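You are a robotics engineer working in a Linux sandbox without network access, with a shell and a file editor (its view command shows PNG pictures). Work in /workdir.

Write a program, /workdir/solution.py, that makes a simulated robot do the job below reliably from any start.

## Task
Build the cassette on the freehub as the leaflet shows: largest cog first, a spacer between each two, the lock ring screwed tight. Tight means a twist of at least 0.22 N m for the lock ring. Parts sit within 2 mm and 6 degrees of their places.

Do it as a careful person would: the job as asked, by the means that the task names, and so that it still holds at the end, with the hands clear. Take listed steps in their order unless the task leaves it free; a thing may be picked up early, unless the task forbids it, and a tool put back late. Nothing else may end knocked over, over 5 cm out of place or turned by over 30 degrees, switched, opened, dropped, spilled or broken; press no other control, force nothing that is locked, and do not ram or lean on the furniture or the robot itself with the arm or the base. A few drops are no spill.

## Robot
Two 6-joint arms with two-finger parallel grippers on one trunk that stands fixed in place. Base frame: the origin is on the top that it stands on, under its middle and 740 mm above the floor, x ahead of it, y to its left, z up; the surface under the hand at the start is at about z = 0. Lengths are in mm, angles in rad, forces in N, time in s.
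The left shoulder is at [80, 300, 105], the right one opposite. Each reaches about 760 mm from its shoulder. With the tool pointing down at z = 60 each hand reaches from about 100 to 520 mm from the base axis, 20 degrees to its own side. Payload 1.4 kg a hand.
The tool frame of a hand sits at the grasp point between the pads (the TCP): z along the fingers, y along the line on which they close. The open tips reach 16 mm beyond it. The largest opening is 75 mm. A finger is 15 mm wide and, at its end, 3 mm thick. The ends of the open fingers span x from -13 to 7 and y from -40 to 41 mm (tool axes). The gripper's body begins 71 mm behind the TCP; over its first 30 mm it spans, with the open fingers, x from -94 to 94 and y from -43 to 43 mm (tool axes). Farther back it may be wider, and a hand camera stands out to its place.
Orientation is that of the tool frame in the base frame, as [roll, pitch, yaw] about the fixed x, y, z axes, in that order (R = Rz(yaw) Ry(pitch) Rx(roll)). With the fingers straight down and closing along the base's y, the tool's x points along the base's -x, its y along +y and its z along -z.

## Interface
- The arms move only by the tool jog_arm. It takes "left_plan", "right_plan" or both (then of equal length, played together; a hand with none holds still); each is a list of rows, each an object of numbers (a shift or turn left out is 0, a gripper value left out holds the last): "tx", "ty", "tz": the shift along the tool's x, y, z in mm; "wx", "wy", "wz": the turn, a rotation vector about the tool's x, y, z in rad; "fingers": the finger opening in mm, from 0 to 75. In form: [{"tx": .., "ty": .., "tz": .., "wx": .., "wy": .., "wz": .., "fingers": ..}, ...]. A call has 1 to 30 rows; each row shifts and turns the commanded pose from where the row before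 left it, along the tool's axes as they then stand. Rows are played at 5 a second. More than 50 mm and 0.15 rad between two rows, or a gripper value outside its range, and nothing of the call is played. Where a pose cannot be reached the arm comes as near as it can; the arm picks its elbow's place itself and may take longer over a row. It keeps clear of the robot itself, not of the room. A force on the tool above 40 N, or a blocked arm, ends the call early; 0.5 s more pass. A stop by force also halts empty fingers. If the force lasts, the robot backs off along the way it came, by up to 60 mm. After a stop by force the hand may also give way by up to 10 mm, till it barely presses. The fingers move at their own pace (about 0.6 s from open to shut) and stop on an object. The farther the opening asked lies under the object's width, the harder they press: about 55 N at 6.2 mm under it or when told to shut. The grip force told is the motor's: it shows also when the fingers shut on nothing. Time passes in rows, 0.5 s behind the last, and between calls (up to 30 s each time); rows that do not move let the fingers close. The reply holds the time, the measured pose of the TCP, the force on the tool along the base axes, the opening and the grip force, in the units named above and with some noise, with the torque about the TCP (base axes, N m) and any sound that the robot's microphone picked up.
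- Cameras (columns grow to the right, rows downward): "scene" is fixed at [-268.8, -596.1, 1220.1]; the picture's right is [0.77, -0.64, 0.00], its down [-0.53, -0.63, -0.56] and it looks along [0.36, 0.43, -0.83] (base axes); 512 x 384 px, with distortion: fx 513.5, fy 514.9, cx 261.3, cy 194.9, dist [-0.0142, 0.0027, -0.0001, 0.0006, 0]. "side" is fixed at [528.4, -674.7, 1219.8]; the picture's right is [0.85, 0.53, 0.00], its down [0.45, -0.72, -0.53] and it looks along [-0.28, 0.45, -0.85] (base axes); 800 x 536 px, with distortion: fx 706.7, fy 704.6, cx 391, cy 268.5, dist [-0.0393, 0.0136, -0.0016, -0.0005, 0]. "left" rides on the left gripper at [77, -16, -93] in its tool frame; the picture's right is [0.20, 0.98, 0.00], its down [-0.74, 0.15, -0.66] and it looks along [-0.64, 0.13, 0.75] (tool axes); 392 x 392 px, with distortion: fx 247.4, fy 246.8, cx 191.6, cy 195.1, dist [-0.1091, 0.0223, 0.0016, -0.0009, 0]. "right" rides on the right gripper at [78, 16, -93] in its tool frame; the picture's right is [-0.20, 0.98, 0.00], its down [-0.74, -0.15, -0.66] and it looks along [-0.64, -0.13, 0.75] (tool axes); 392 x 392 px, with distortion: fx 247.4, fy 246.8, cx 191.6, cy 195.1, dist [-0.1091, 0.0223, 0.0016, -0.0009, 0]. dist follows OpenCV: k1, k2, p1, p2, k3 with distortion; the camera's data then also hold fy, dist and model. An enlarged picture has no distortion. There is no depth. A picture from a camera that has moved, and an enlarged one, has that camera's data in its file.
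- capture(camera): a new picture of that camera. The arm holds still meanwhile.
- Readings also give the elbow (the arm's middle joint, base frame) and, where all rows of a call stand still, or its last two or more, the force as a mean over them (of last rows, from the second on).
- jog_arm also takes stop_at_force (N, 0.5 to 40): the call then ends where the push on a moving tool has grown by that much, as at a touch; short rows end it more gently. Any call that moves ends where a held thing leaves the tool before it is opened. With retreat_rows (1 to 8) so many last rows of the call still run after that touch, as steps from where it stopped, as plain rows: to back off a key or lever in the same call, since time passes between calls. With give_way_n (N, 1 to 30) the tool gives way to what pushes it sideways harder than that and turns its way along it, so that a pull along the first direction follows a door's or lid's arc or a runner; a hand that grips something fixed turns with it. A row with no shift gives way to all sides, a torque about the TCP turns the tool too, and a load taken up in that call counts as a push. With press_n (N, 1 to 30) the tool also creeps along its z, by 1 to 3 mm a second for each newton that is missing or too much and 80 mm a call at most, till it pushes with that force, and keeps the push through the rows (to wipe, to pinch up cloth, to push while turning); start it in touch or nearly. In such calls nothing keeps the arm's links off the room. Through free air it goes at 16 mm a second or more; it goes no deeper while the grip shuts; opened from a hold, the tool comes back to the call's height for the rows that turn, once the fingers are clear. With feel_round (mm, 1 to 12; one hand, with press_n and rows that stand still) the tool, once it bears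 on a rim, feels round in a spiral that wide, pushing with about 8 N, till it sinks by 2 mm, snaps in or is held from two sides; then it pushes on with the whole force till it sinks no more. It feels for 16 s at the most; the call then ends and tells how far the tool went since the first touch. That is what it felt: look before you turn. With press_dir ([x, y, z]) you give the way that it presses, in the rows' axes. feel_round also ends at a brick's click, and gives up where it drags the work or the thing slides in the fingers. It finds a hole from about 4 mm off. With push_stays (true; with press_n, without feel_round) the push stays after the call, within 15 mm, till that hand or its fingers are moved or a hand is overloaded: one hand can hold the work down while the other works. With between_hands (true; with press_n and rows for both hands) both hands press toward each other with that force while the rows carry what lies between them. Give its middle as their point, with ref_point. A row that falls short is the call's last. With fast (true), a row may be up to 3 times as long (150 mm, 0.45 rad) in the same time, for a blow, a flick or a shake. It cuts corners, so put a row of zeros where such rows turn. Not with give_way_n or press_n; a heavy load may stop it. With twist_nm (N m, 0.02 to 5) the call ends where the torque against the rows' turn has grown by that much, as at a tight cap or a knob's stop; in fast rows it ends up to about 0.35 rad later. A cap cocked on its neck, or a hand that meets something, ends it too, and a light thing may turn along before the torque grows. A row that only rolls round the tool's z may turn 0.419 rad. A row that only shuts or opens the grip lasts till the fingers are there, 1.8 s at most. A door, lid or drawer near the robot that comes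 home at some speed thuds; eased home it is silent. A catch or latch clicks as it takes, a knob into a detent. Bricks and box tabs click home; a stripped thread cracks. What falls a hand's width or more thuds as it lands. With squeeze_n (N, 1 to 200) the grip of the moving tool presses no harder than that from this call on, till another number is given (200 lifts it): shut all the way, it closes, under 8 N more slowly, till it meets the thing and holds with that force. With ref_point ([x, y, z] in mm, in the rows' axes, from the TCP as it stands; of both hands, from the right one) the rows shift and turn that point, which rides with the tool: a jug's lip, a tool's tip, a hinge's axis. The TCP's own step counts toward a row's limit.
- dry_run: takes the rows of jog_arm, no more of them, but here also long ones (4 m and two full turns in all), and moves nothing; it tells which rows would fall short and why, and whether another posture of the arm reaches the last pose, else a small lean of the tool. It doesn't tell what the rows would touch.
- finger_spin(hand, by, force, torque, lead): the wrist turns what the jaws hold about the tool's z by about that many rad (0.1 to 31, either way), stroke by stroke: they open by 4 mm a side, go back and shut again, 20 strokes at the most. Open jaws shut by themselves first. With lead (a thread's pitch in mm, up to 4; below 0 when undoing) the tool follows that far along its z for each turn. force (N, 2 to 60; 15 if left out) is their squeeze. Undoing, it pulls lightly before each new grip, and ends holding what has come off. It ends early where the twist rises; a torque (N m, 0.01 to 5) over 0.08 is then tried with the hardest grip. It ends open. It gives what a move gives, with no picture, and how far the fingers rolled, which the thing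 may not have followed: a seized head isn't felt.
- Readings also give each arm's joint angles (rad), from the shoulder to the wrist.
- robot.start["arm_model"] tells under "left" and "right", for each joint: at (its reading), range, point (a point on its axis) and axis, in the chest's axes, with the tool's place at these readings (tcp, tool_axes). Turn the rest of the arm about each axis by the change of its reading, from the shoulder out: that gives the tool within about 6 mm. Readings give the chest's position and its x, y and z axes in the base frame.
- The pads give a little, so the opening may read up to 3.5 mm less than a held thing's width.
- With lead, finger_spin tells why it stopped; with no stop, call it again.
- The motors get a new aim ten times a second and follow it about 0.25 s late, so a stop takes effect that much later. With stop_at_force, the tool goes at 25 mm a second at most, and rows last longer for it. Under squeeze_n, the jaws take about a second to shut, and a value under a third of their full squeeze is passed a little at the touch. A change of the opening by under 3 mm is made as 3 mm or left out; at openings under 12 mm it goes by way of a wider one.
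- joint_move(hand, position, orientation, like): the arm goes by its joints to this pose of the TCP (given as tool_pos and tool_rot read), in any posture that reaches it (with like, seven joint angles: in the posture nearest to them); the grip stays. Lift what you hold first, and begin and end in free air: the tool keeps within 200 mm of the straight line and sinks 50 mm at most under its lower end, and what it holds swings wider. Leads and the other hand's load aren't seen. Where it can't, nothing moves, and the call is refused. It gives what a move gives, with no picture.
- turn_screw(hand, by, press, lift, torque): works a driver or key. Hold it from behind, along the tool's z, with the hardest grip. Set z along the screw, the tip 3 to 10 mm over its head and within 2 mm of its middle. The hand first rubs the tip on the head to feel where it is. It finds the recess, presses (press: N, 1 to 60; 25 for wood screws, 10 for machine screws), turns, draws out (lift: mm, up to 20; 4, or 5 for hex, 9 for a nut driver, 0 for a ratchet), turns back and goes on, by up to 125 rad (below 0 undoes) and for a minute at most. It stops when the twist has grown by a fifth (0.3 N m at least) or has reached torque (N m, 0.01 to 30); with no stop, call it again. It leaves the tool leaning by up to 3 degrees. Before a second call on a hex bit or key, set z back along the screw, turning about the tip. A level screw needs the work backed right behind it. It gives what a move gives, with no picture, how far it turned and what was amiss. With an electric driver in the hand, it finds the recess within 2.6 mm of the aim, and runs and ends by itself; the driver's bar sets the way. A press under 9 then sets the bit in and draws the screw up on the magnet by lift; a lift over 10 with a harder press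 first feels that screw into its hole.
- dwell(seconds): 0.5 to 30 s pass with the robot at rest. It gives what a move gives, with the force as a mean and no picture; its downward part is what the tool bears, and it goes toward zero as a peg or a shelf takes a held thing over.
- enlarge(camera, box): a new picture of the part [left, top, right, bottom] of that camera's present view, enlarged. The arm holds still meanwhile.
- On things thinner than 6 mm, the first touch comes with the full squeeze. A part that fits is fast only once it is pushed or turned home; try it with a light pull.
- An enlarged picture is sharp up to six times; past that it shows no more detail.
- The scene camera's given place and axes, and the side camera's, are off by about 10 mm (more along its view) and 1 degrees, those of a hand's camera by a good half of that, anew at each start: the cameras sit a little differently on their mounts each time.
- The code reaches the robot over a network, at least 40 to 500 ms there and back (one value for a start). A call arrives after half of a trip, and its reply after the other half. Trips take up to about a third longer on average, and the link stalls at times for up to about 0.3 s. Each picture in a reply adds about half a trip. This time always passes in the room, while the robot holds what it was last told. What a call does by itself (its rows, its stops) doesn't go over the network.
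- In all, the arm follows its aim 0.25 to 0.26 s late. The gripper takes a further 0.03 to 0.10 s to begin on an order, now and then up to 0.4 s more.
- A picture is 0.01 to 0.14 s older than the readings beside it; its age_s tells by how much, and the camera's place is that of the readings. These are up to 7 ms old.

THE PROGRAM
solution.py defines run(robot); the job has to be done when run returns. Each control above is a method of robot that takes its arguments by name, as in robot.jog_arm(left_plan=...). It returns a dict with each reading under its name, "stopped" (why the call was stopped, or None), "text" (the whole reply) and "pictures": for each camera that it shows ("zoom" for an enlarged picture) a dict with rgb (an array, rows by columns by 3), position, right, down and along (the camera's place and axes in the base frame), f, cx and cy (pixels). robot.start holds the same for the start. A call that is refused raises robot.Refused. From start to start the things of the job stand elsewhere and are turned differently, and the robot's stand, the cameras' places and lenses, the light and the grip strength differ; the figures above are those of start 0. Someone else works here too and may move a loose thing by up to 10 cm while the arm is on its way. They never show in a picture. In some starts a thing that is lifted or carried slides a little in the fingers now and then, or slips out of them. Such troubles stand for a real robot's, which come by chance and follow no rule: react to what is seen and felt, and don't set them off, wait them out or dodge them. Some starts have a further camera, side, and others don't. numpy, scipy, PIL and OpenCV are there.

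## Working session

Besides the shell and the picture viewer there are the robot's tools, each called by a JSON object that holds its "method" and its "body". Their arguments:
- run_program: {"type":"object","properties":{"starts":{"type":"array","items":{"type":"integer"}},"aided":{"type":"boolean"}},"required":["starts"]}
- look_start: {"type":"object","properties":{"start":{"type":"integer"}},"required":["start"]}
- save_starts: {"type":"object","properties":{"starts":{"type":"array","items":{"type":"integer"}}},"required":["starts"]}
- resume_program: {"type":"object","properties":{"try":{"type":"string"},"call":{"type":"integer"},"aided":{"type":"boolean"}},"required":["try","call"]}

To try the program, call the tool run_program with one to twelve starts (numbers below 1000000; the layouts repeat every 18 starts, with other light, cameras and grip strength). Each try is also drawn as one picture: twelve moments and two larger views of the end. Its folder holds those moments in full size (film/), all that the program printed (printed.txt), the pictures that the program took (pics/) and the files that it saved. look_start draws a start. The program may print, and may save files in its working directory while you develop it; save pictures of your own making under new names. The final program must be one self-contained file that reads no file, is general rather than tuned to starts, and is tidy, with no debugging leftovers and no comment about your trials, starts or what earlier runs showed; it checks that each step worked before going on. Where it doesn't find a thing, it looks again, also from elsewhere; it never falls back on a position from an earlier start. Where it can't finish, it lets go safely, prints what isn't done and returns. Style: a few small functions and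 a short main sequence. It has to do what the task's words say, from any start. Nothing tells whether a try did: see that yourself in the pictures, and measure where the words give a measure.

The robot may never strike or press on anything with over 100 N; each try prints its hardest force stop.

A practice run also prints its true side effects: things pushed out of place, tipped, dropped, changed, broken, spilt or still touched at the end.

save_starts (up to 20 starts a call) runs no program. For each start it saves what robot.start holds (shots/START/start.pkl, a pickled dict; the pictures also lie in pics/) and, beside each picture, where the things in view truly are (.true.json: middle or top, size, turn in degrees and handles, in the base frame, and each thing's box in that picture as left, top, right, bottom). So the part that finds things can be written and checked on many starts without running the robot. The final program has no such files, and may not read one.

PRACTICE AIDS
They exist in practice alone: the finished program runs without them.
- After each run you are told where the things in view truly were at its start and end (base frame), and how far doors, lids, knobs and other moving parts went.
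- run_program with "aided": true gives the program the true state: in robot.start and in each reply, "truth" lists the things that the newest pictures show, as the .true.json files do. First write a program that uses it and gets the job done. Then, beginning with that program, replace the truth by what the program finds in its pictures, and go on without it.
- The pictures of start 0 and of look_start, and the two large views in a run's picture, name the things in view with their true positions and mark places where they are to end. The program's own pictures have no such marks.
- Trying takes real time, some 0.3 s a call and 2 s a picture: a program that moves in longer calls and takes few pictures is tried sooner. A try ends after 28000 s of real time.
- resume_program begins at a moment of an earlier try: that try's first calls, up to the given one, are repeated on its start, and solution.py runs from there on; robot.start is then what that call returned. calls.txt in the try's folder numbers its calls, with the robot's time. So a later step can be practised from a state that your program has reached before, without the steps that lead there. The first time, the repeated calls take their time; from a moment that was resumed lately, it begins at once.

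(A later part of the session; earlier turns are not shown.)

```bash
cd /workdir; cat src/d_arm.py src/e_cal.py
```

```text
# ---------------------------------------------------------------- the arms

WORK_AHEAD = 280.0
JOINTS = [0, 1, 3, 4, 5, 6]
PARKED = np.array([0, -0.15, 1.5, 1.2, 1.57, 0])
FINGERTIP = np.array([5.5, 0, 16])
FINGER_BALLS = np.array([(-2, 3, -4, 9), (-5, 8, -28, 13), (-28, 8, -30, 13),
                         (-8, 12, -60, 16), (-45, 12, -62, 16), (-80, 12, -66, 14)], float)
HAND_BALLS = np.array([(-20, 22, -86, 22), (-20, -22, -86, 22), (-68, 22, -86, 24), (-68, -22, -86, 24),
                       (-44, 0, -125, 36), (-44, 0, -166, 42), (15, 0, -112, 16), (50, 8, -108, 14),
                       (83, 16, -101, 20)], float)
# What may be off in an arm: its foot's pose, joint zeros, joint give under gravity, the camera's mount.
ERROR_SPREAD = np.r_[40, 40, 8, [0.02] * 3, 1e-4, 0.02, 0.03, 0.07, 0.04, 0.05, 1e-4, [0.03] * 4, 1e-4,
                     [7] * 3, [0.01] * 3]


class Arm:
    """One arm: where it truly is, how it reaches a pose, and what its camera sees."""

    def __init__(self, cell, side):
        self.cell, self.side = cell, side
        start, model = cell.reading, cell.reading['arm_model'][side]
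        chest = pose(start['chest position'], np.transpose(start['chest axes']))
        self.zero, self.limits = np.array(model['at'])[JOINTS], np.array(model['range'])[JOINTS].T
        self.points = apply(chest, np.array(model['point'])[JOINTS])
        self.axes = unit(np.array(model['axis'])[JOINTS] @ chest[:3, :3].T)
        self.spins = np.zeros((6, 4, 4))
        self.spins[:, :3, :3] = np.cross(np.eye(3), self.axes[:, None])
        self.spins[:, :3, 3] = np.cross(self.points, self.axes)
        self.tool = chest @ frame(model['tcp'], model['tool_axes'][2], model['tool_axes'][1])
        self.mount = inv(self.read_pose()) @ View(start['pictures'][side]).pose
        self.sent, self.aim = self.read_pose(), self.read_joints()
        self.guess = np.r_[-WORK_AHEAD, np.zeros(23)]
        self.errors = self.guess.copy()
        self.sightings, self.tips = [], []
        self.part, self.held = None, None

    def read(self, name):
        return self.cell.reading[f'{self.side}_{name}']

    def read_pose(self):
        return pose(self.read('tool_pos'), Rotation.from_euler('xyz', self.read('tool_rot')).as_matrix())

    def read_joints(self):
        return np.array(self.read('joint angles'))[JOINTS]

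    def chain(self, q, foot=np.eye(4)):
        """The tool's pose and each joint's point and axis."""
        angle = (q - self.zero)[..., None, None]
        moves = np.eye(4) + np.sin(angle) * self.spins + (1 - np.cos(angle)) * (self.spins @ self.spins)
        links = [foot @ moves[..., 0, :, :]]
        for i in range(1, 6):
            links.append(links[-1] @ moves[..., i, :, :])
        links = np.stack(links, -3)
        points = (links[..., :3, :3] @ self.points[..., None])[..., 0] + at(links)
        return links[..., 5, :, :] @ self.tool, points, (links[..., :3, :3] @ self.axes[..., None])[..., 0]

    def true_chain(self, q, errors=None):
        errors = self.errors if errors is None else errors
        tool, points, axes = self.chain(q)
        weight = np.cross(apply(tool, [-40, 0, -110])[..., None, :] - points, -Z / 1000)
        foot = pose(self.points[0]) @ twist(errors[..., :6]) @ pose(-self.points[0])
        return self.chain(q + errors[..., 6:12] + errors[..., 12:18] * (weight * axes).sum(-1), foot)

    def true_pose(self, q, read_pose, errors=None):
        return self.true_chain(q, errors)[0] @ inv(self.chain(q)[0]) @ read_pose

    def pose(self):
        return self.true_pose(self.read_joints(), self.read_pose())

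    def camera(self, errors=None):
        """The camera's pose in the tool's frame."""
        return twist((self.errors if errors is None else errors)[..., 18:]) @ self.mount

    def reach(self, goals, q=None, rounds=22):
        """Joint angles for true tool poses, and by how much each falls short."""
        q = np.broadcast_to(self.zero if q is None else q, goals.shape[:-2] + (6,))
        for _ in range(rounds):
            tool, points, axes = self.true_chain(q)
            miss = np.concatenate([at(goals) - at(tool), 200 * untwist(goals @ inv(tool))[..., 3:]], -1)
            slope = np.concatenate([np.cross(axes, at(tool)[..., None, :] - points), 200 * axes], -1)
            change = np.linalg.solve(slope @ np.swapaxes(slope, -1, -2) + 20 * np.eye(6), slope @ miss[..., None])
            q = np.clip(q + change[..., 0] / np.maximum(1, 2 * abs(change).max(-2)), *self.limits)
        return q, norm(miss, axis=-1)

    def leeway(self, q):
        """The angle left to the nearest joint stop, or to the wrist's straight posture."""
        return (np.minimum(q - self.limits[0], self.limits[1] - q) - [0, 0, 0, 0, 0.15, 0]).min(-1)

    def balls(self, q, opening=None):
        """Centres and radii of balls that cover the arm and its load; the first two are the fingertips."""
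        opening = self.read('gripper_width') if opening is None else opening
        fingers = (FINGER_BALLS + [0, opening / 2, 0, 0])[:, None] * [[1, 1, 1, 1], [1, -1, 1, 1]]
        hand = HAND_BALLS * [1, 1 if self.side == 'right' else -1, 1, 1]
        load = [np.c_[apply(self.held, self.part.balls), [8] * len(self.part.balls)]] if self.part else []
        carried = np.vstack([fingers.reshape(-1, 4), hand] + load)
        tool, points, _ = self.true_chain(q)
        mix = np.vstack([np.linspace(*np.eye(6)[[2, 3]], 5), np.eye(6)[4], np.eye(6)[1:3].mean(0)])
        return np.concatenate([apply(tool, carried[:, :3]), mix @ points], -2), np.r_[carried[:, 3], [38] * len(mix)]

    def clearance(self, q, opening=None, skip=0, alone=False):
        """The gap to the nearest obstacle; skip leaves out so many balls from the fingertips on."""
        centres, radii = self.balls(q, opening)
        gaps = self.cell.distance(centres)
        upper_arm = np.linspace(*np.moveaxis(self.true_chain(q)[1][..., None, 1:3, :], -2, 0), 4)
        gaps[..., :-7] = np.minimum(gaps, norm(centres - upper_arm, axis=-1).min(0) - 47)[..., :-7]
        if not alone:
            other = self.cell.other(self)
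            theirs, sizes = other.balls(other.read_joints())
            gaps = np.minimum(gaps, (norm(centres[..., None, :] - theirs, axis=-1) - sizes).min(-1))
        return (gaps - radii)[..., skip:].min(-1)

    def rate(self, goals, **how):
        """Joint angles for each pose, and a cost that grows near joint stops and obstacles."""
        q, short = self.reach(goals)
        cost = 1e3 * (short > 1) + np.exp((0.12 - self.leeway(q)) / 0.05)
        return q, cost + np.exp(np.minimum((18 - self.clearance(q, **how)) / 6, 20))

    # -- moving

    def play(self, path, fingers=None, rest=0, **options):
        """Sends the arm through these joint aims, one row each."""
        rows = []
        for q in path:
            goal = self.chain(q)[0]
            parts = int(max(abs(untwist(inv(self.sent) @ goal)).reshape(2, 3) @ [1, 1, 1] / [48, 0.145])) + 1
            for between in np.linspace(self.aim, q, parts + 1)[1:] if parts > 1 else [q]:
                tool = self.chain(between)[0]
                rows.append(dict(zip(('tx', 'ty', 'tz', 'wx', 'wy', 'wz'), untwist(inv(self.sent) @ tool).tolist())))
                self.sent = tool
            self.aim = q
        rows += [{'tx': 0.0} for _ in range(rest)]
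        if fingers is not None:
            rows[0]['fingers'] = float(fingers)
        for first in range(0, len(rows), 30):
            stop = self.cell.call('jog_arm', **{f'{self.side}_plan': rows[first:first + 30]}, **options)
            if stop:
                self.anchor()
                if not {'stop_at_force', 'twist_nm'} & set(options) or self.part and not self.holding():
                    raise Trouble(f'the {self.side} arm: {stop}')
                return False
        return True

    def anchor(self):
        """Sets the aim to where the arm is: rows are only relative, and a stop leaves their origin unknown."""
        self.sent, self.aim = self.read_pose(), self.read_joints()
        self.cell.call('joint_move', hand=self.side, position=self.read('tool_pos'),
                       orientation=self.read('tool_rot'), like=self.read('joint angles'))

    def grip(self, opening, squeeze=200):
        if opening:
            self.part = None
        self.play([], opening, rest=2, squeeze_n=squeeze)
        return self.read('gripper_width')

    def holding(self):
        return self.part is not None and self.read('gripper_width') > 0.4

    def load(self):
        """The pose of the part in the fingers."""
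        return self.pose() @ self.held

    def travel(self, q, fingers=None):
        """Goes to a posture, by way of another one where the direct way is not free."""
        here = self.read_joints()
        opening = max(self.read('gripper_width'), fingers or 0)
        spread = self.cell.chance.normal(size=(150, 6)) * [0.4, 0.3, 0.4, 0.4, 0.4, 0.5]
        vias = np.vstack([(here + q) / 2 + spread * np.linspace(0, 1, 150)[:, None], PARKED + spread[:50]])
        vias = np.clip(vias, self.limits[0] + 0.05, self.limits[1] - 0.05)
        ways = np.concatenate([np.linspace(here, vias, 10, axis=1), np.linspace(vias, q, 10, axis=1)[:, 1:]], 1)
        gaps = self.clearance(ways, opening)
        wanted = np.minimum(35, np.minimum(gaps[0, 0] + 3 * np.arange(19), gaps[0, -1] + 3 * np.arange(19)[::-1]))
        lengths = norm(vias - here, axis=1) + norm(q - vias, axis=1)
        best = np.argmin(lengths + 0.1 * (wanted - gaps).max(1) + 20 * np.maximum(0.05 - self.leeway(vias), 0))
        if gaps[best].min() < min(5, gaps[0, 0] - 3, gaps[0, -1] - 3):
            raise Trouble(f'no free way for the {self.side} arm')
        path = [np.linspace(a, b, int(abs(b - a).max() / 0.08) + 2)[1:] for a, b in ((here, vias[best]), (vias[best], q))]
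        self.play(np.vstack(path), fingers, rest=1)
        if norm(untwist(inv(self.sent) @ self.read_pose()) * np.repeat([1, 150], 3)) > 30:
            self.anchor()
            raise Trouble(f'the {self.side} arm did not get there')

    def choose(self, q, cost, fingers=None):
        """Goes to the posture of least cost, if that one is safe; gives its index."""
        if cost.min() > 150:
            raise Trouble(f'no room for the {self.side} arm')
        self.travel(q[cost.argmin()], fingers)
        return cost.argmin()

    def follow(self, poses, **options):
        """Takes the tool through true poses from the first on, keeping the present lead of the aim over the joints."""
        q, _ = self.reach(poses, self.read_joints(), 14)
        return self.play(np.clip(self.aim + q[1:] - q[0], self.limits[0] + 0.01, self.limits[1] - 0.01), **options)

    def glide(self, goal, stride=10, **options):
        """Moves the tool straight to a true pose."""
        here = self.pose()
        change = untwist(inv(here) @ goal)
        count = int(max(norm(change[:3]) / stride, norm(change[3:]) / 0.06)) + 1
        return self.follow(here @ twist(np.linspace(np.zeros(6), change, count + 1)), **options)

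    def settle(self, goal, within=1.0, point=(0, 0, 0), tries=12):
        """Works off sag and friction till a point of the tool is where the goal has it."""
        for slack in within * np.linspace(1, 2, tries):
            here = self.pose()
            if (norm(apply(goal, point) - apply(here, point)) < slack
                    and norm(untwist(inv(here) @ goal)[3:]) < DEG * max(slack, 1)):
                return
            self.glide(goal)

    # -- looking

    def look(self, target=None, width=None):
        """A picture from the hand's camera, enlarged to span that width at the target."""
        eye = self.pose() @ self.camera()
        view = self.cell.picture(self.side, eye, target, width)
        view.pose = eye @ inv(self.read_pose() @ self.mount) @ view.pose
        return view

    def viewpoints(self, target, bearings, elevations, distances, **how):
        """Postures that show the target above the fingers: joint angles, cost and the ways to the camera."""
        bearing, elevation, distance, roll, off = grid(bearings, elevations, distances, around(12), [-0.25, -0.42])
        way = polar(np.cos(elevation), bearing, np.sin(elevation))
        eyes = frame(target + way * distance[:, None], -way, polar(1, bearing + 1)) @ turn(Z, roll) @ turn(X, off)
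        return *self.rate(eyes @ inv(self.camera()), **how), way

    def calibrate(self):
        """Fits the arm's errors to where it has seen the hub and its own fingertips."""
        q, read_poses, hubs = (np.array(column) for column in zip(*self.sightings))

        def misses(scaled):
            errors = (self.guess + scaled * ERROR_SPREAD)[..., None, :]
            seen = inv(HUB_MIDDLE) @ self.true_pose(q, read_poses, errors) @ self.camera(errors) @ hubs
            parts = [(untwist(seen) / np.repeat([0.5, 0.2 * DEG], 3)).reshape(scaled.shape[:-1] + (-1,))]
            for tip, ray in self.tips:
                parts.append(np.cross(apply(inv(self.camera(errors[..., 0, :])), tip), ray) / 0.5)
            parts = np.concatenate(parts, -1)
            return np.concatenate([parts / (1 + (parts / 2) ** 2) ** 0.25, scaled], -1)

        def slopes(scaled):
            return (misses(scaled + 1e-4 * np.eye(24)) - misses(scaled)).T / 1e-4

        found = least_squares(misses, (self.errors - self.guess) / ERROR_SPREAD, slopes, max_nfev=40)
        self.errors = self.guess + found.x * ERROR_SPREAD
        note('misfit', worst=abs(found.fun[:6 * len(q)]).max()) if len(q) > 6 else 0


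class Cell:
    """The robot and what is known of its surroundings."""

    def __init__(self, robot):
        self.robot, self.reading = robot, robot.start
        self.lenses = {name: View(picture) for name, picture in robot.start['pictures'].items()}
        self.left, self.right = Arm(self, 'left'), Arm(self, 'right')
        self.arms = self.left, self.right
        self.ground, self.rack, self.stack, self.ribs = 125, 125, SEAT, 0j
        self.lost, self.chance = None, np.random.default_rng(0)

    def other(self, arm):
        return self.left if arm is self.right else self.right

    def call(self, control, **arguments):
        """Makes a move and keeps its readings; gives the reason if it was cut short or refused."""
        try:
            self.reading = getattr(self.robot, control)(**arguments)
        except self.robot.Refused as refusal:
            note('refused', why=str(refusal)[:150])
            return f'refused ({refusal})'
        return self.reading['stopped']

    def picture(self, camera, eye=None, target=None, width=None):
        if target is None:
            return View(self.robot.capture(camera=camera)['pictures'][camera])
        lens = self.lenses[camera]
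        lens.pose = eye
        half = np.clip(width / 2 * lens.f[0] / norm(target - at(eye)), lens.size[0] / 12, lens.size.min() / 2 - 1)
        middle = np.clip(lens.pixels(target), half, lens.size - half)
        box = np.r_[middle - half, middle + half].round().astype(int).tolist()
        return View(self.robot.enlarge(camera=camera, box=box)['pictures']['zoom'])

    def origin(self):
        """Where the robot stands."""
        return np.mean([at(arm.true_chain(arm.zero)[0]) - at(arm.tool) for arm in self.arms], 0)

    def distance(self, points):
        """How far points are from the bench's things, the hub, the robot's mast and the leaflet behind the hub."""
        x, y, z = np.moveaxis(points, -1, 0)
        radial = norm(points[..., :2], axis=-1)
        gaps = [z - self.ground, norm(points[..., :2] - self.origin()[:2], axis=-1) - 45,
                0.95 * (120 + 0.34 * z - x) + np.maximum(z - 265, 0) + np.maximum(abs(y) - 290, 0),
                norm(np.maximum(vec(abs(x - 50) - self.rack / 2, abs(y - 270) - 135, z - self.rack), 0), axis=-1)]
        for radius, top in [(17, 136), (30, SEAT)] + [(59, 95), (42, self.stack)] * int(self.stack > SEAT):
            gaps.append(np.hypot(np.maximum(radial - radius, 0), np.maximum(z - top, 0)))
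        return np.min(gaps, 0)


# ---------------------------------------------------------------- finding the hub, learning the arms

def find_fingertips(arm):
    """Tells the fingertips from the background by moving them; keeps the camera's rays to them."""
    shots = []
    for opening in (75, 50, 25):
        width = arm.grip(opening)
        view = arm.look(apply(arm.pose(), FINGERTIP), 125)
        view.pose = inv(arm.pose()) @ view.pose
        shots.append((width, view, view.tones / np.median(view.tones[:60], (0, 1)) * 0.6))
    for width, view, tones in shots:
        moved = np.min([norm(tones - other, axis=2) for _, _, other in shots if other is not tones], 0) > 0.045
        moved = cv2.morphologyEx(moved.astype(np.uint8), cv2.MORPH_OPEN, np.ones((3, 3), np.uint8))
        _, labels, stats, _ = cv2.connectedComponentsWithStats(moved)
        pixels = np.argwhere((moved > 0) & (stats[labels, 4] > 100))[:, ::-1]
        for side in (1, -1):
            tip = FINGERTIP + side * (width / 2 + 1) * Y
            outward = unit(view.pixels(tip + Z) - view.pixels(tip))
            near = pixels[(abs(pixels - view.pixels(tip)) < (min(70, 1.5 * width), 70)).all(1)]
            if len(near):
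                end = near[near @ outward > (near @ outward).max() - 3].mean(0)
                end += outward * ((near - end) @ outward).max()
                arm.tips.append((tip, view.rays(end)[0] @ arm.camera()[:3, :3]))


def move_origin(cell, place):
    for arm in cell.arms:
        arm.errors[:2] -= place[:2]
        arm.guess[:2] -= place[:2]


def find_hub(cell):
    """Looks over the bench between the arms, and puts the frame's origin under the hub."""
    for elevation, arm in zip(np.array([50, 50, 35, 35, 65, 65]) * DEG, cell.arms * 3):
        q, cost, _ = arm.viewpoints(at(HUB_MIDDLE), around(18), [elevation], [340, 400])
        arm.travel(q[np.argmin(cost - np.minimum(arm.clearance(q), 70) / 20)])
        view = arm.look()
        score, middle = spot_hub(view, vec(*grid([-100, 0, 100], [-200, -100, 0, 100, 200]), 70), 50)
        note('find', view, T=middle, score=score)
        arm.travel(PARKED)
        if score > 2.7:
            return move_origin(cell, view.on_level(view.pixels(at(middle)), 70)[0])
    raise Trouble('the hub is not to be seen')


def sight_hub(arm):
    """Measures the hub from where the arm stands, and learns the arm's errors from it."""
    middle = HUB_MIDDLE
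    if len(arm.sightings) < 2:
        middle = spot_hub(arm.look(at(middle), 330), at(middle), 90)[1]
    view = arm.look(at(middle), 190)
    middle, share = best_fit(view, hub_edges, [middle, spot_hub(view, at(middle), 24)[1]], [30] * 3 + [0.2] * 3,
                             [2.5] * 3 + [0.03] * 3, (10, 6, 4, 2, 2))
    note('hub', view, T=middle, share=share)
    if share < 0.66:
        return False
    arm.sightings.append((arm.read_joints(), arm.read_pose(), inv(arm.pose() @ arm.camera()) @ middle))
    arm.cell.ribs += rib_wave(view, middle)
    arm.calibrate()
    return True


def learn_arm(cell, arm, count=7):
    """Looks at the hub from postures as unlike as can be."""
    seen = []
    for _ in range(count + 6):
        q, cost, way = arm.viewpoints(at(HUB_MIDDLE), around(12) + cell.chance.uniform(-0.1, 0.1),
                                      np.array([20, 40, 60, 80]) * DEG, [190, 260])
        traits = np.c_[q * [1, 1, 1, 1, 1, 0.6], way]
        novelty = norm(traits[:, None] - seen, axis=2).min(1) if seen else -abs(way[:, 2] - 0.7)
        room = np.minimum(arm.clearance(q) - (20 if len(arm.sightings) > 1 else 60), 0)
        choice = np.argmax(novelty + room / 20 - cost)
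        seen.append(traits[choice])
        arm.travel(q[choice])
        if sight_hub(arm) and len(arm.sightings) >= count:
            return arm.travel(PARKED)
    raise Trouble(f'the {arm.side} camera does not make out the hub')


def learn_fingers(cell, arm):
    find_fingertips(arm)
    arm.play(np.linspace(arm.aim, PARKED, 9)[1:])
```

```bash
cd /workdir; cat src/f_parts.py src/g_seat.py src/h_cogs.py
```

```text
# ---------------------------------------------------------------- the parts

BORE = 16.7
TILTS = turn(vec(*grid([-0.2, 0, 0.2], [-0.2, 0, 0.2]), 0))


class Cog:
    """A cog's shape, with z along its axis and a tooth and a notch of its bore on x."""

    WINDOWS = {28: (36.2, 6.2), 24: (32.3, 6.2), 21: (29.3, 4.5), 18: (26.4, 2.8)}

    def __init__(self, teeth):
        self.name, self.teeth, self.inner, self.height = f'{teeth}T cog', teeth, BORE, 2.0
        self.radius = 6.35 / np.sin(np.pi / teeth) + 1.9
        self.balls = np.vstack([polar(self.radius - 6, around(10)), polar(0.3 * self.radius, around(4))])
        tooth, phase = grid(np.arange(teeth), [-0.46, -0.36, -0.27, -0.19, -0.12, 0, 0.12, 0.19, 0.27, 0.36, 0.46])
        phase = phase[:, None] + [0, 0.002]
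        depth = np.interp(abs(phase), [0, 0.08, 0.15, 0.22, 0.3, 0.4, 0.5], [0.1, 0.5, 1.6, 3.6, 5.4, 6.1, 6.4])
        self.rim = polar(self.radius - depth, (tooth[:, None] + phase) * 2 * np.pi / teeth)
        angle = around(72) + SPLINE / 16
        bore = polar(np.where(np.cos(9 * angle) > 0, 17.35, 16.1)[:, None], angle[:, None] - [0, 0.01])
        out, size = self.WINDOWS.get(teeth, (0, 0))
        self.holes = np.vstack([bore] + [circle(size, 0, 12, polar(out, a))[:, ::-1] for a in around(6) if size])

    def edges(self, eye):
        pairs, near = np.vstack([self.rim, self.holes]), np.sign(eye[2]) * Z
        wall_seen = ((eye - pairs[:, 0]) * np.cross(pairs[:, 1] - pairs[:, 0], Z)).sum(1) > 0
        return np.vstack([pairs + near, pairs[wall_seen] - near])

    def spot(self, view, places, tilted=False):
        """The cog's pose among those given, whatever its turn, or None."""
        middle = places[len(places) // 2]
        near, scale = np.sign(view.eye(middle)[2]) * Z, view.scale(middle)
        plain = np.vstack([self.rim[np.isin(np.arange(len(self.rim)) % 11, (0, 3, 7))], circle(BORE, 0, 24)]) + near
        slack = [5, 5, 5, 0.15, 0.15, 0.2] if tilted else [5, 5, 5, 0.05, 0.05, 0.2]
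        poses = (places[:, None] @ turn(Z, around(8) / self.teeth)).reshape(-1, 4, 4)
        scores, results = match(view, plain, poses, max(0.6 * scale, 1)), []
        if tilted:
            poses = (poses[np.argsort(-scores)[:2000], None] @ TILTS).reshape(-1, 4, 4)
            scores = match(view, plain, poses, max(0.6 * scale, 1))
        for _ in range(3):
            T = poses[scores.argmax()]
            scores = np.where(norm(at(poses) - at(T), axis=1) < 4, -1, scores)
            turned = fit(view, lambda _: plain, T, slack, (2 * scale + 2, scale + 2, 3))[0] @ turn(Z, around(self.teeth))
            T = turned[match(view, self.holes + near, turned, 1.2).argmax()]
            results.append(fit(view, self.edges, T, slack, (5, 3, 2, 2)))
        T, share = max(results, key=lambda entry: entry[1])
        note('cog', view, teeth=self.teeth, _P=apply(T, self.edges(view.eye(T))[::2, 0]), _mid=middle, T=T, share=share)
        return T if share > (0.42 if tilted else 0.34) else None


class Ring:
    """A kind of ring: its radii, its height and the height of its straight wall."""

    def __init__(self, name, radius, inner, height, wall):
        self.name, self.radius, self.inner, self.height, self.wall = name, radius, inner, height, wall
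        self.balls = polar(radius - 5, around(8))

    def edges(self, eye):
        outer, inner, up = circle(self.radius, 0, 60), circle(self.inner, 0, 48), np.sign(eye[2]) * self.wall / 2 * Z
        near, far = (((eye - rim[:, 0]) * rim[:, 0]).sum(1) * sign > 0 for rim, sign in ((outer, 1), (inner, -1)))
        through = norm((inner[:, 0] + (eye - inner[:, 0]) * self.wall / abs(eye[2]))[:, :2], axis=1) < self.inner
        parts = [outer[~near] + up, outer[near] - up, inner[~far] + up, inner[through] - up]
        return np.vstack(parts + [outer[near] + up, inner[far] + up] * (self is LOCK_RING))

    def colour(self, view, places):
        """How well the ring's colour shows on its wall, and not round it, at each of many poses."""
        bright, _, red = hues(view)
        image = step(red - 0.7, 0.08) if self is SPACER else step(-0.3 - bright, 0.2) * step(0.6 - red, 0.08)
        eye, angles = view.eye(places[len(places) // 2]), around(24)
        rise = self.height / 2 * np.sign(eye[2]) * np.tanh(-4 * polar(1, angles) @ unit(eye))

        def mean(points):
            pixels = view.pixels(apply(places, points))
            return (sample(image, pixels) * view.holds(pixels)).mean(1)

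        return mean(polar((self.radius + self.inner) / 2, angles, rise / 2)) - mean(polar(self.radius + 2.5, angles, rise))

    def spot(self, view, places, tilted=True):
        """The ring's pose among those given, or None."""
        middle = places[len(places) // 2]
        blur, pairs = max(0.8 * view.scale(middle), 1), self.edges(view.eye(middle))[::2]
        for tilts in (np.eye(4), TILTS)[:1 + tilted]:
            places = (places[:, None] @ tilts).reshape(-1, 4, 4)
            places = places[np.argsort(-self.colour(view, places) - 2 * match(view, pairs, places, blur))[:300]]
        T, share = best_fit(view, self.edges, places[:40:4], [8, 8, 8, 0.2, 0.2, 1e-3],
                            [0.7, 0.7, 1, 0.05, 0.05, 0], (2 * blur + 3, blur + 2, 3, 2, 2))
        note('ring', view, _P=apply(T, self.edges(view.eye(T))[:, 0]), _mid=middle, _ring=self.name, T=T, score=self.colour(view, T[None])[0], share=share)
        return level(T) if share > 0.48 and self.colour(view, T[None])[0] > 0.2 else None


SPACER = Ring('spacer', 21.5, 17.7, 3.5, 2.9)
LOCK_RING = Ring('lock ring', 22.2, 16.1, 10, 10)


def level(T):
    """The frame of a round part with its z upward and its x as near the bench's x as can be."""
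    return frame(at(T), T[:3, 2] * np.sign(T[2, 2]), Y)


def see(arm, part, guess, span, tilted=False):
    """Looks at a part that should be within span of the guess, and then farther round it."""
    for span in (span, span + 25):
        view = arm.look(at(guess), 2 * (part.radius + span) + 12)
        found = part.spot(view, view.near(guess, span, 1.5), tilted or isinstance(part, Ring))
        if found is not None:
            return found
    raise Trouble(f'the {arm.side} camera does not see the {part.name}')


def find_lying(arm, part, places):
    """Searches the bench for a part, at the given places first and then ever farther round the first."""
    cell, spots = arm.cell, vec(*grid([-150, -30, 90], np.arange(-480, 481, 120)), 0)
    spots = spots[np.argsort(norm(spots[:, :2] - places[0][:2], axis=1))[:10]]
    for target in np.vstack([places, spots]) * [1, 1, 0] + 10 * Z:
        q, cost, way = arm.viewpoints(target, around(12), np.array([60, 70]) * DEG, [240, 280], opening=75)
        if cost.min() > 20:
            continue
        arm.travel(q[np.argmin(cost + way[:, 0])], fingers=75)
        view = arm.look(target, 250)
        points = target + vec(*grid(np.arange(-120, 121, 2), np.arange(-120, 121, 2), [-8, 5]))
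        points = points[view.holds(view.pixels(points), 15) & (points[:, 0] < 160)
                        & ~hidden(points, at(view.pose), [(30, 0, 136)])]
        found = part.spot(view, pose(points), True)
        if found is not None and at(found)[2] < 45:
            return found
    return None


# ---------------------------------------------------------------- working from above

def from_above(way, pitch, depth):
    """The tool's pose across a level part, leaning that way with its fingertips at that depth."""
    return turn(Z, way) @ pose([1, 0, -depth]) @ turn(Y, pitch) @ turn(X, np.pi) @ pose(-FINGERTIP)


def stance(arm):
    """The way round the hub, and the least lean, with which the arm works over it and can turn both ways."""
    way, pitches = bearing(arm.true_chain(arm.zero)[1][0]), np.arange(18, 42, 3) * DEG
    grips = pose(150 * Z) @ from_above(way + np.array([[-0.5], [0], [0.5]]), pitches, 4)
    q, short = arm.reach(grips)
    return way, pitches[np.argmin((1e3 * (short > 1) + np.exp((0.12 - arm.leeway(q)) / 0.05)).sum(0) + 5 * pitches)]


def sink(arm, goal):
    """Lowers the held part toward a pose of the tool, and checks that it has gone over the hub's tip."""
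    for _ in range(3):
        arm.glide(goal, 3, rest=1)
        note('sink', name=arm.part.name, place=at(arm.load()), F=np.array(arm.read('contact_force')))
        if at(arm.load())[2] - arm.part.height / 2 < TIP - 2:
            return
    raise Trouble(f'the {arm.part.name} does not go over the hub')


def seated(arm, part, seat):
    """Whether the camera shows the part lying in its seat on the hub."""
    view = arm.look(112 * Z, 2 * part.radius + 36)
    seat, tip = spot_tip(view)[0] @ seat, TIP - at(seat)[2]

    def edges(eye):
        pairs = part.edges(eye)
        return pairs[~hidden(pairs[:, 0], eye, [(min(17, part.inner + 1), -3, tip)])]

    guesses = (view.near(seat, 0, 1)[:, None] @ turn(Z, np.array([-3, 0, 3]) * DEG)).reshape(-1, 4, 4)
    T, share = best_fit(view, edges, guesses, [0.7, 0.7, 0.5, 0.01, 0.01, 0.05], np.zeros(6), (5, 3, 2, 2), 0)
    rise, shift = view.pixels([at(seat) + Z, at(T)]) - view.pixels(at(seat))
    note('seated', view, _P=apply(T, edges(view.eye(T))[::2, 0]), _seat=seat, name=part.name, dz=shift @ rise / (rise @ rise), share=share)
    return share > 0.5 and abs(shift @ rise / (rise @ rise)) < 1.5


def straddle(cell, opening, places, swings):
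    """Takes the open fingers down on both sides of the hub, through these places and turns, and up again."""
    arm, (way, pitch) = cell.right, stance(cell.right)
    arm.travel(arm.rate(pose(158 * Z) @ from_above(way, pitch, 0))[0], opening)
    hub = inv(true_on_tip(arm))
    arm.settle(hub @ pose(139 * Z) @ from_above(way, pitch, 0), 1, FINGERTIP)
    places = np.vstack([np.linspace(139 * Z, places[0], 4), places, np.linspace(places[-1], 150 * Z, 5)])
    arm.follow(hub @ pose(places) @ from_above(way + np.pad(swings, (4, 5)), pitch, 0), rest=1)
    note('straddled', opening=opening)


def nudge(cell):
    """Bumps a ring from all sides, so that it slips off the ribs' tops."""
    t = np.linspace(0, 2 * np.pi, 50)
    straddle(cell, 50, polar(8 * np.tanh(3 * np.sin(t / 2)), 6 * t, max(cell.stack, 110)), 0.85 * np.sin(t))


def tamp(cell):
    """Pushes down, twisting to and fro, whatever hangs on the ribs."""
    t = np.linspace(0, 2 * np.pi, 32)
    straddle(cell, 39, vec(0, 0, np.interp(t, [0, 4], [125, max(cell.stack - 2, 109)])), 0.5 * np.sin(2 * t))


def bed_down(cell, part, seat):
    """Makes sure that a part let go on the hub has gone all the way down."""
    for remedy in ([nudge, tamp] if part is SPACER else [tamp]) * 3 + [None]:
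        if seated(cell.right, part, seat):
            cell.stack += part.height
            return
        if remedy:
            cell.left.travel(PARKED)
            remedy(cell)
    raise Lost(f'the {part.name} does not sit on the hub')


# ---------------------------------------------------------------- putting a cog on

def by_faces(cog, angle, up):
    """The tool's pose on a cog, in the cog's frame: fingers on both faces, clear of the bore."""
    return frame(polar(max(37.5, cog.radius - 8), angle), -polar(1, angle), up)


def shut_on(arm, part, place, narrowest, widest, squeeze=200):
    """Shuts the fingers on a part and checks their opening."""
    held = inv(arm.pose()) @ place
    width = arm.grip(0, squeeze)
    note('shut', arm.look(at(place), 2 * part.radius + 40), w=width, name=part.name)
    if not narrowest < width < widest:
        raise Trouble(f'the {arm.side} hand did not get hold of the {part.name}')
    arm.part, arm.held, arm.cell.lost = part, held, None


def pinch(arm, cog, place, grip):
    """Slides the open fingers over a cog's rim and shuts them."""
    arm.settle(grip @ back(42), 1.5)
    arm.glide(grip)
    arm.settle(grip, 1.2, tries=8)
    shut_on(arm, cog, place, 0.4, 3.5)


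def find_standing(arm, cog):
    """Looks along the rack from both its ends."""
    for side, y in ((-1, 280), (1, 180), (-1, 380), (-1, 180), (1, 280), (1, 380)):
        target = vec(50, y, cog.radius + 6)
        q, cost, way = arm.viewpoints(target, side * np.arange(90, 140, 10) * DEG, np.array([35, 45, 55]) * DEG, [200, 240])
        arm.travel(q[np.argmin(cost - 2 * abs(way[:, 1]))], fingers=30)
        view = arm.look(target, 220)
        points = target + vec(*grid(np.arange(-30, 31, 2), np.arange(-70, 71, 2.5)), 0)
        points = points[view.holds(view.pixels(points), 30) & (abs(unit(points - at(view.pose))[:, 1]) > 0.35)]
        place = cog.spot(view, frame(points, -Y, Z)) if len(points) else None
        if place is not None:
            return see(arm, cog, place, 3)
    return None


def take_standing(arm, cog, place):
    angles = np.arange(-30, 46, 3) * DEG
    grips = place @ by_faces(cog, bearing(place[2, :2]) + angles, -Z)
    q, cost = arm.rate(grips @ back(42), opening=30, skip=2)
    cost = cost + arm.rate(grips, opening=30, skip=6)[1] + arm.rate(pose(35 * Z) @ grips, skip=2)[1] + angles ** 2
    note('choice', cost=cost.min())
    pinch(arm, cog, place, grips[arm.choose(q, cost, 30)])


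def take_lying(arm, cog, place):
    """Picks a cog off the bench, one finger in its bore and the other between two teeth."""
    span = cog.radius - 4 - BORE
    gaps, pitches = grid(around(cog.teeth) + np.pi / cog.teeth, np.array([8, 18, 28]) * DEG)
    holds = turn(Z, gaps + np.pi / 2) @ pose(-(BORE + span / 2) * Y) @ from_above(0, pitches, 1.5)
    q, cost = arm.rate(pose(30 * Z) @ place @ holds, opening=span + 20, skip=6)
    cost = cost + arm.rate(place @ holds, opening=span + 20, skip=6)[1] + pitches - at(place @ holds)[:, 2] / 5
    grip = place @ holds[arm.choose(q, cost, span + 20)]
    place = see(arm, cog, place, 10, True)
    grips = place @ holds[pitches == pitches[cost.argmin()]]
    grip = grips[norm(untwist(inv(grip) @ grips)[:, 3:], axis=1).argmin()]
    arm.settle(pose(8 * Z) @ grip, 1.2, FINGERTIP)
    arm.glide(pose(-9 * Z) @ grip, 3, rest=1)
    note('down', tip=apply(inv(place) @ arm.pose(), FINGERTIP), F=np.array(arm.read('contact_force')))
    shut_on(arm, cog, place, span - 7, span + 6)


def take_cog(cell, cog):
    """The left hand takes the cog from the rack, or from wherever it has come to lie."""
    arm = cell.left
    place = None if cell.lost is None else find_lying(arm, cog, [cell.lost])
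    if place is None:
        place = find_standing(arm, cog)
    if place is None:
        place = find_lying(arm, cog, [vec(50, 270, 0)])
    if place is None:
        raise Lost(f'the {cog.name} is nowhere to be seen')
    (take_standing if abs(place[2, 2]) < 0.5 else take_lying)(arm, cog, place)
    arm.glide(pose(40 * Z) @ arm.pose())


def show_cog(cell):
    """The left hand holds its cog up between the arms, and the right one's camera measures it there."""
    giver, taker = cell.arms
    if abs(giver.held[2, 2]) < 0.5:
        plane = frame(cell.origin() + [210, 0, 210], [-0.87, 0, -0.5], Y)
        spins = bearing(plane[2, :2]) + np.array([60, -60]) * DEG
        spins = spins[[apply(plane, polar(1, spins))[:, 1].argmax()]]
    else:
        plane, spins = frame(cell.origin() + [230, 30, 185], [0, 0.5, 0.87], Y), np.arange(50, 131, 20) * DEG
    q, cost = giver.rate(plane @ turn(Z, spins - bearing(at(inv(giver.held)))) @ inv(giver.held))
    giver.choose(q, cost)
    guess = giver.load()
    q, cost, way = taker.viewpoints(at(guess), around(18), np.array([10, 25, 40, 55, 70]) * DEG, [150, 190], opening=24)
    taker.travel(q[np.argmin(cost - abs(way @ guess[:3, 2]) + cell.chance.uniform(0, 0.1, len(q)))], fingers=24)
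    return see(taker, giver.part, guess, 12)


def way_in(cell, angle):
    """The way round the hub, near the right arm's best, from which a cog held at this angle fits the ribs."""
    best = 265 * DEG
    return best + wrap(np.angle(cell.ribs) / 9 + angle - best, SPLINE)


def hand_over(cell, cog):
    giver, taker = cell.arms
    place = show_cog(cell)
    offsets = np.arange(105, 256, 2) * DEG
    angles = bearing(apply(inv(place), at(giver.pose()))) + offsets
    grips = place @ by_faces(cog, angles, Z)
    q, cost = taker.rate(grips @ back(42), opening=24)
    cost = cost + taker.rate(grips, opening=24, skip=6)[1] + (5 * (way_in(cell, angles) - 263 * DEG)) ** 2
    note('choice', off=offsets[cost.argmin()] / DEG, cost=cost.min(), way=way_in(cell, angles)[cost.argmin()] / DEG)
    pinch(taker, cog, place, grips[taker.choose(q, cost, 24)])
    giver.grip(giver.read('gripper_width') + (22 if abs(giver.held[2, 2]) < 0.5 else 10))
    giver.glide(giver.pose() @ back(50))


def watch_hub(arm):
    """Sets the left camera steeply over the hub, clear of the right hand's way, and trues it on the hub's tip."""
    q, cost, way = arm.viewpoints(TIP * Z, around(12), np.array([66, 74, 82]) * DEG, [150, 180], opening=25, alone=True)
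    centres, radii = arm.balls(q, 25)
    room = np.minimum(norm(centres - [0, -40, 150], axis=-1), norm(centres - [-20, -130, 160], axis=-1)) - radii
    arm.travel(q[np.argmin(cost + np.exp((85 - room.min(1)) / 8) - 4 * way[:, 2])], fingers=25)
    return true_on_tip(arm)


def thread_cog(cell, cog):
    """Hooks the cog's bore over the hub's tip, far side first, and lays it down along the ribs; gives its seat."""
    arm, fix = cell.right, watch_hub(cell.left)

    def turned(T):
        angle = bearing(at(inv(arm.held)))
        return turn(Z, way_in(cell, angle)) @ T @ turn(Z, -angle)

    def tool(tilt, z, out=0.0):
        return turned(pose([out, 0, z]) @ turn(Y, -tilt * DEG)) @ inv(arm.held)

    def measure(span):
        arm.held = inv(arm.pose()) @ fix @ see(cell.left, cog, inv(fix) @ arm.load(), span)

    arm.travel(arm.rate(tool(12, 165, 10))[0])
    measure(10)
    arm.glide(tool(12, 150))
    arm.settle(tool(12, 144, -3), 1.5, at(arm.held))
    measure(3)
    arm.settle(tool(12, 138, -3), 0.8, at(arm.held), 24)
    note('above', miss=norm(at(arm.load()) - at(tool(12, 138, -3) @ arm.held)), held=arm.held)
    for stage in ((12, 133, -3), (12, 133, 3), (10, 128, 1)):
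        arm.glide(tool(*stage), 3, rest=1)
    sink(arm, tool(8, 125))
    arm.grip(6)
    tips = norm(at(arm.held)) - FINGERTIP[2]
    arm.glide(tool(6, cell.stack + 6 - 0.1 * tips, cog.radius - 6 - tips), 3, stop_at_force=12)
    note('laid', tip=apply(arm.pose(), [0, 0, 16]), F=np.array(arm.read('contact_force')))
    arm.glide(arm.pose() @ back(20), 6)
    arm.glide(tool(8, 132, cog.radius + 35 - tips))
    return turned(pose((cell.stack + 1) * Z))


def add_cog(cell, cog):
    cell.rack = 2 * cog.radius + 8
    if not cell.right.holding():
        if not cell.left.holding():
            take_cog(cell, cog)
        hand_over(cell, cog)
    bed_down(cell, cog, thread_cog(cell, cog))
    cell.left.travel(PARKED)
```

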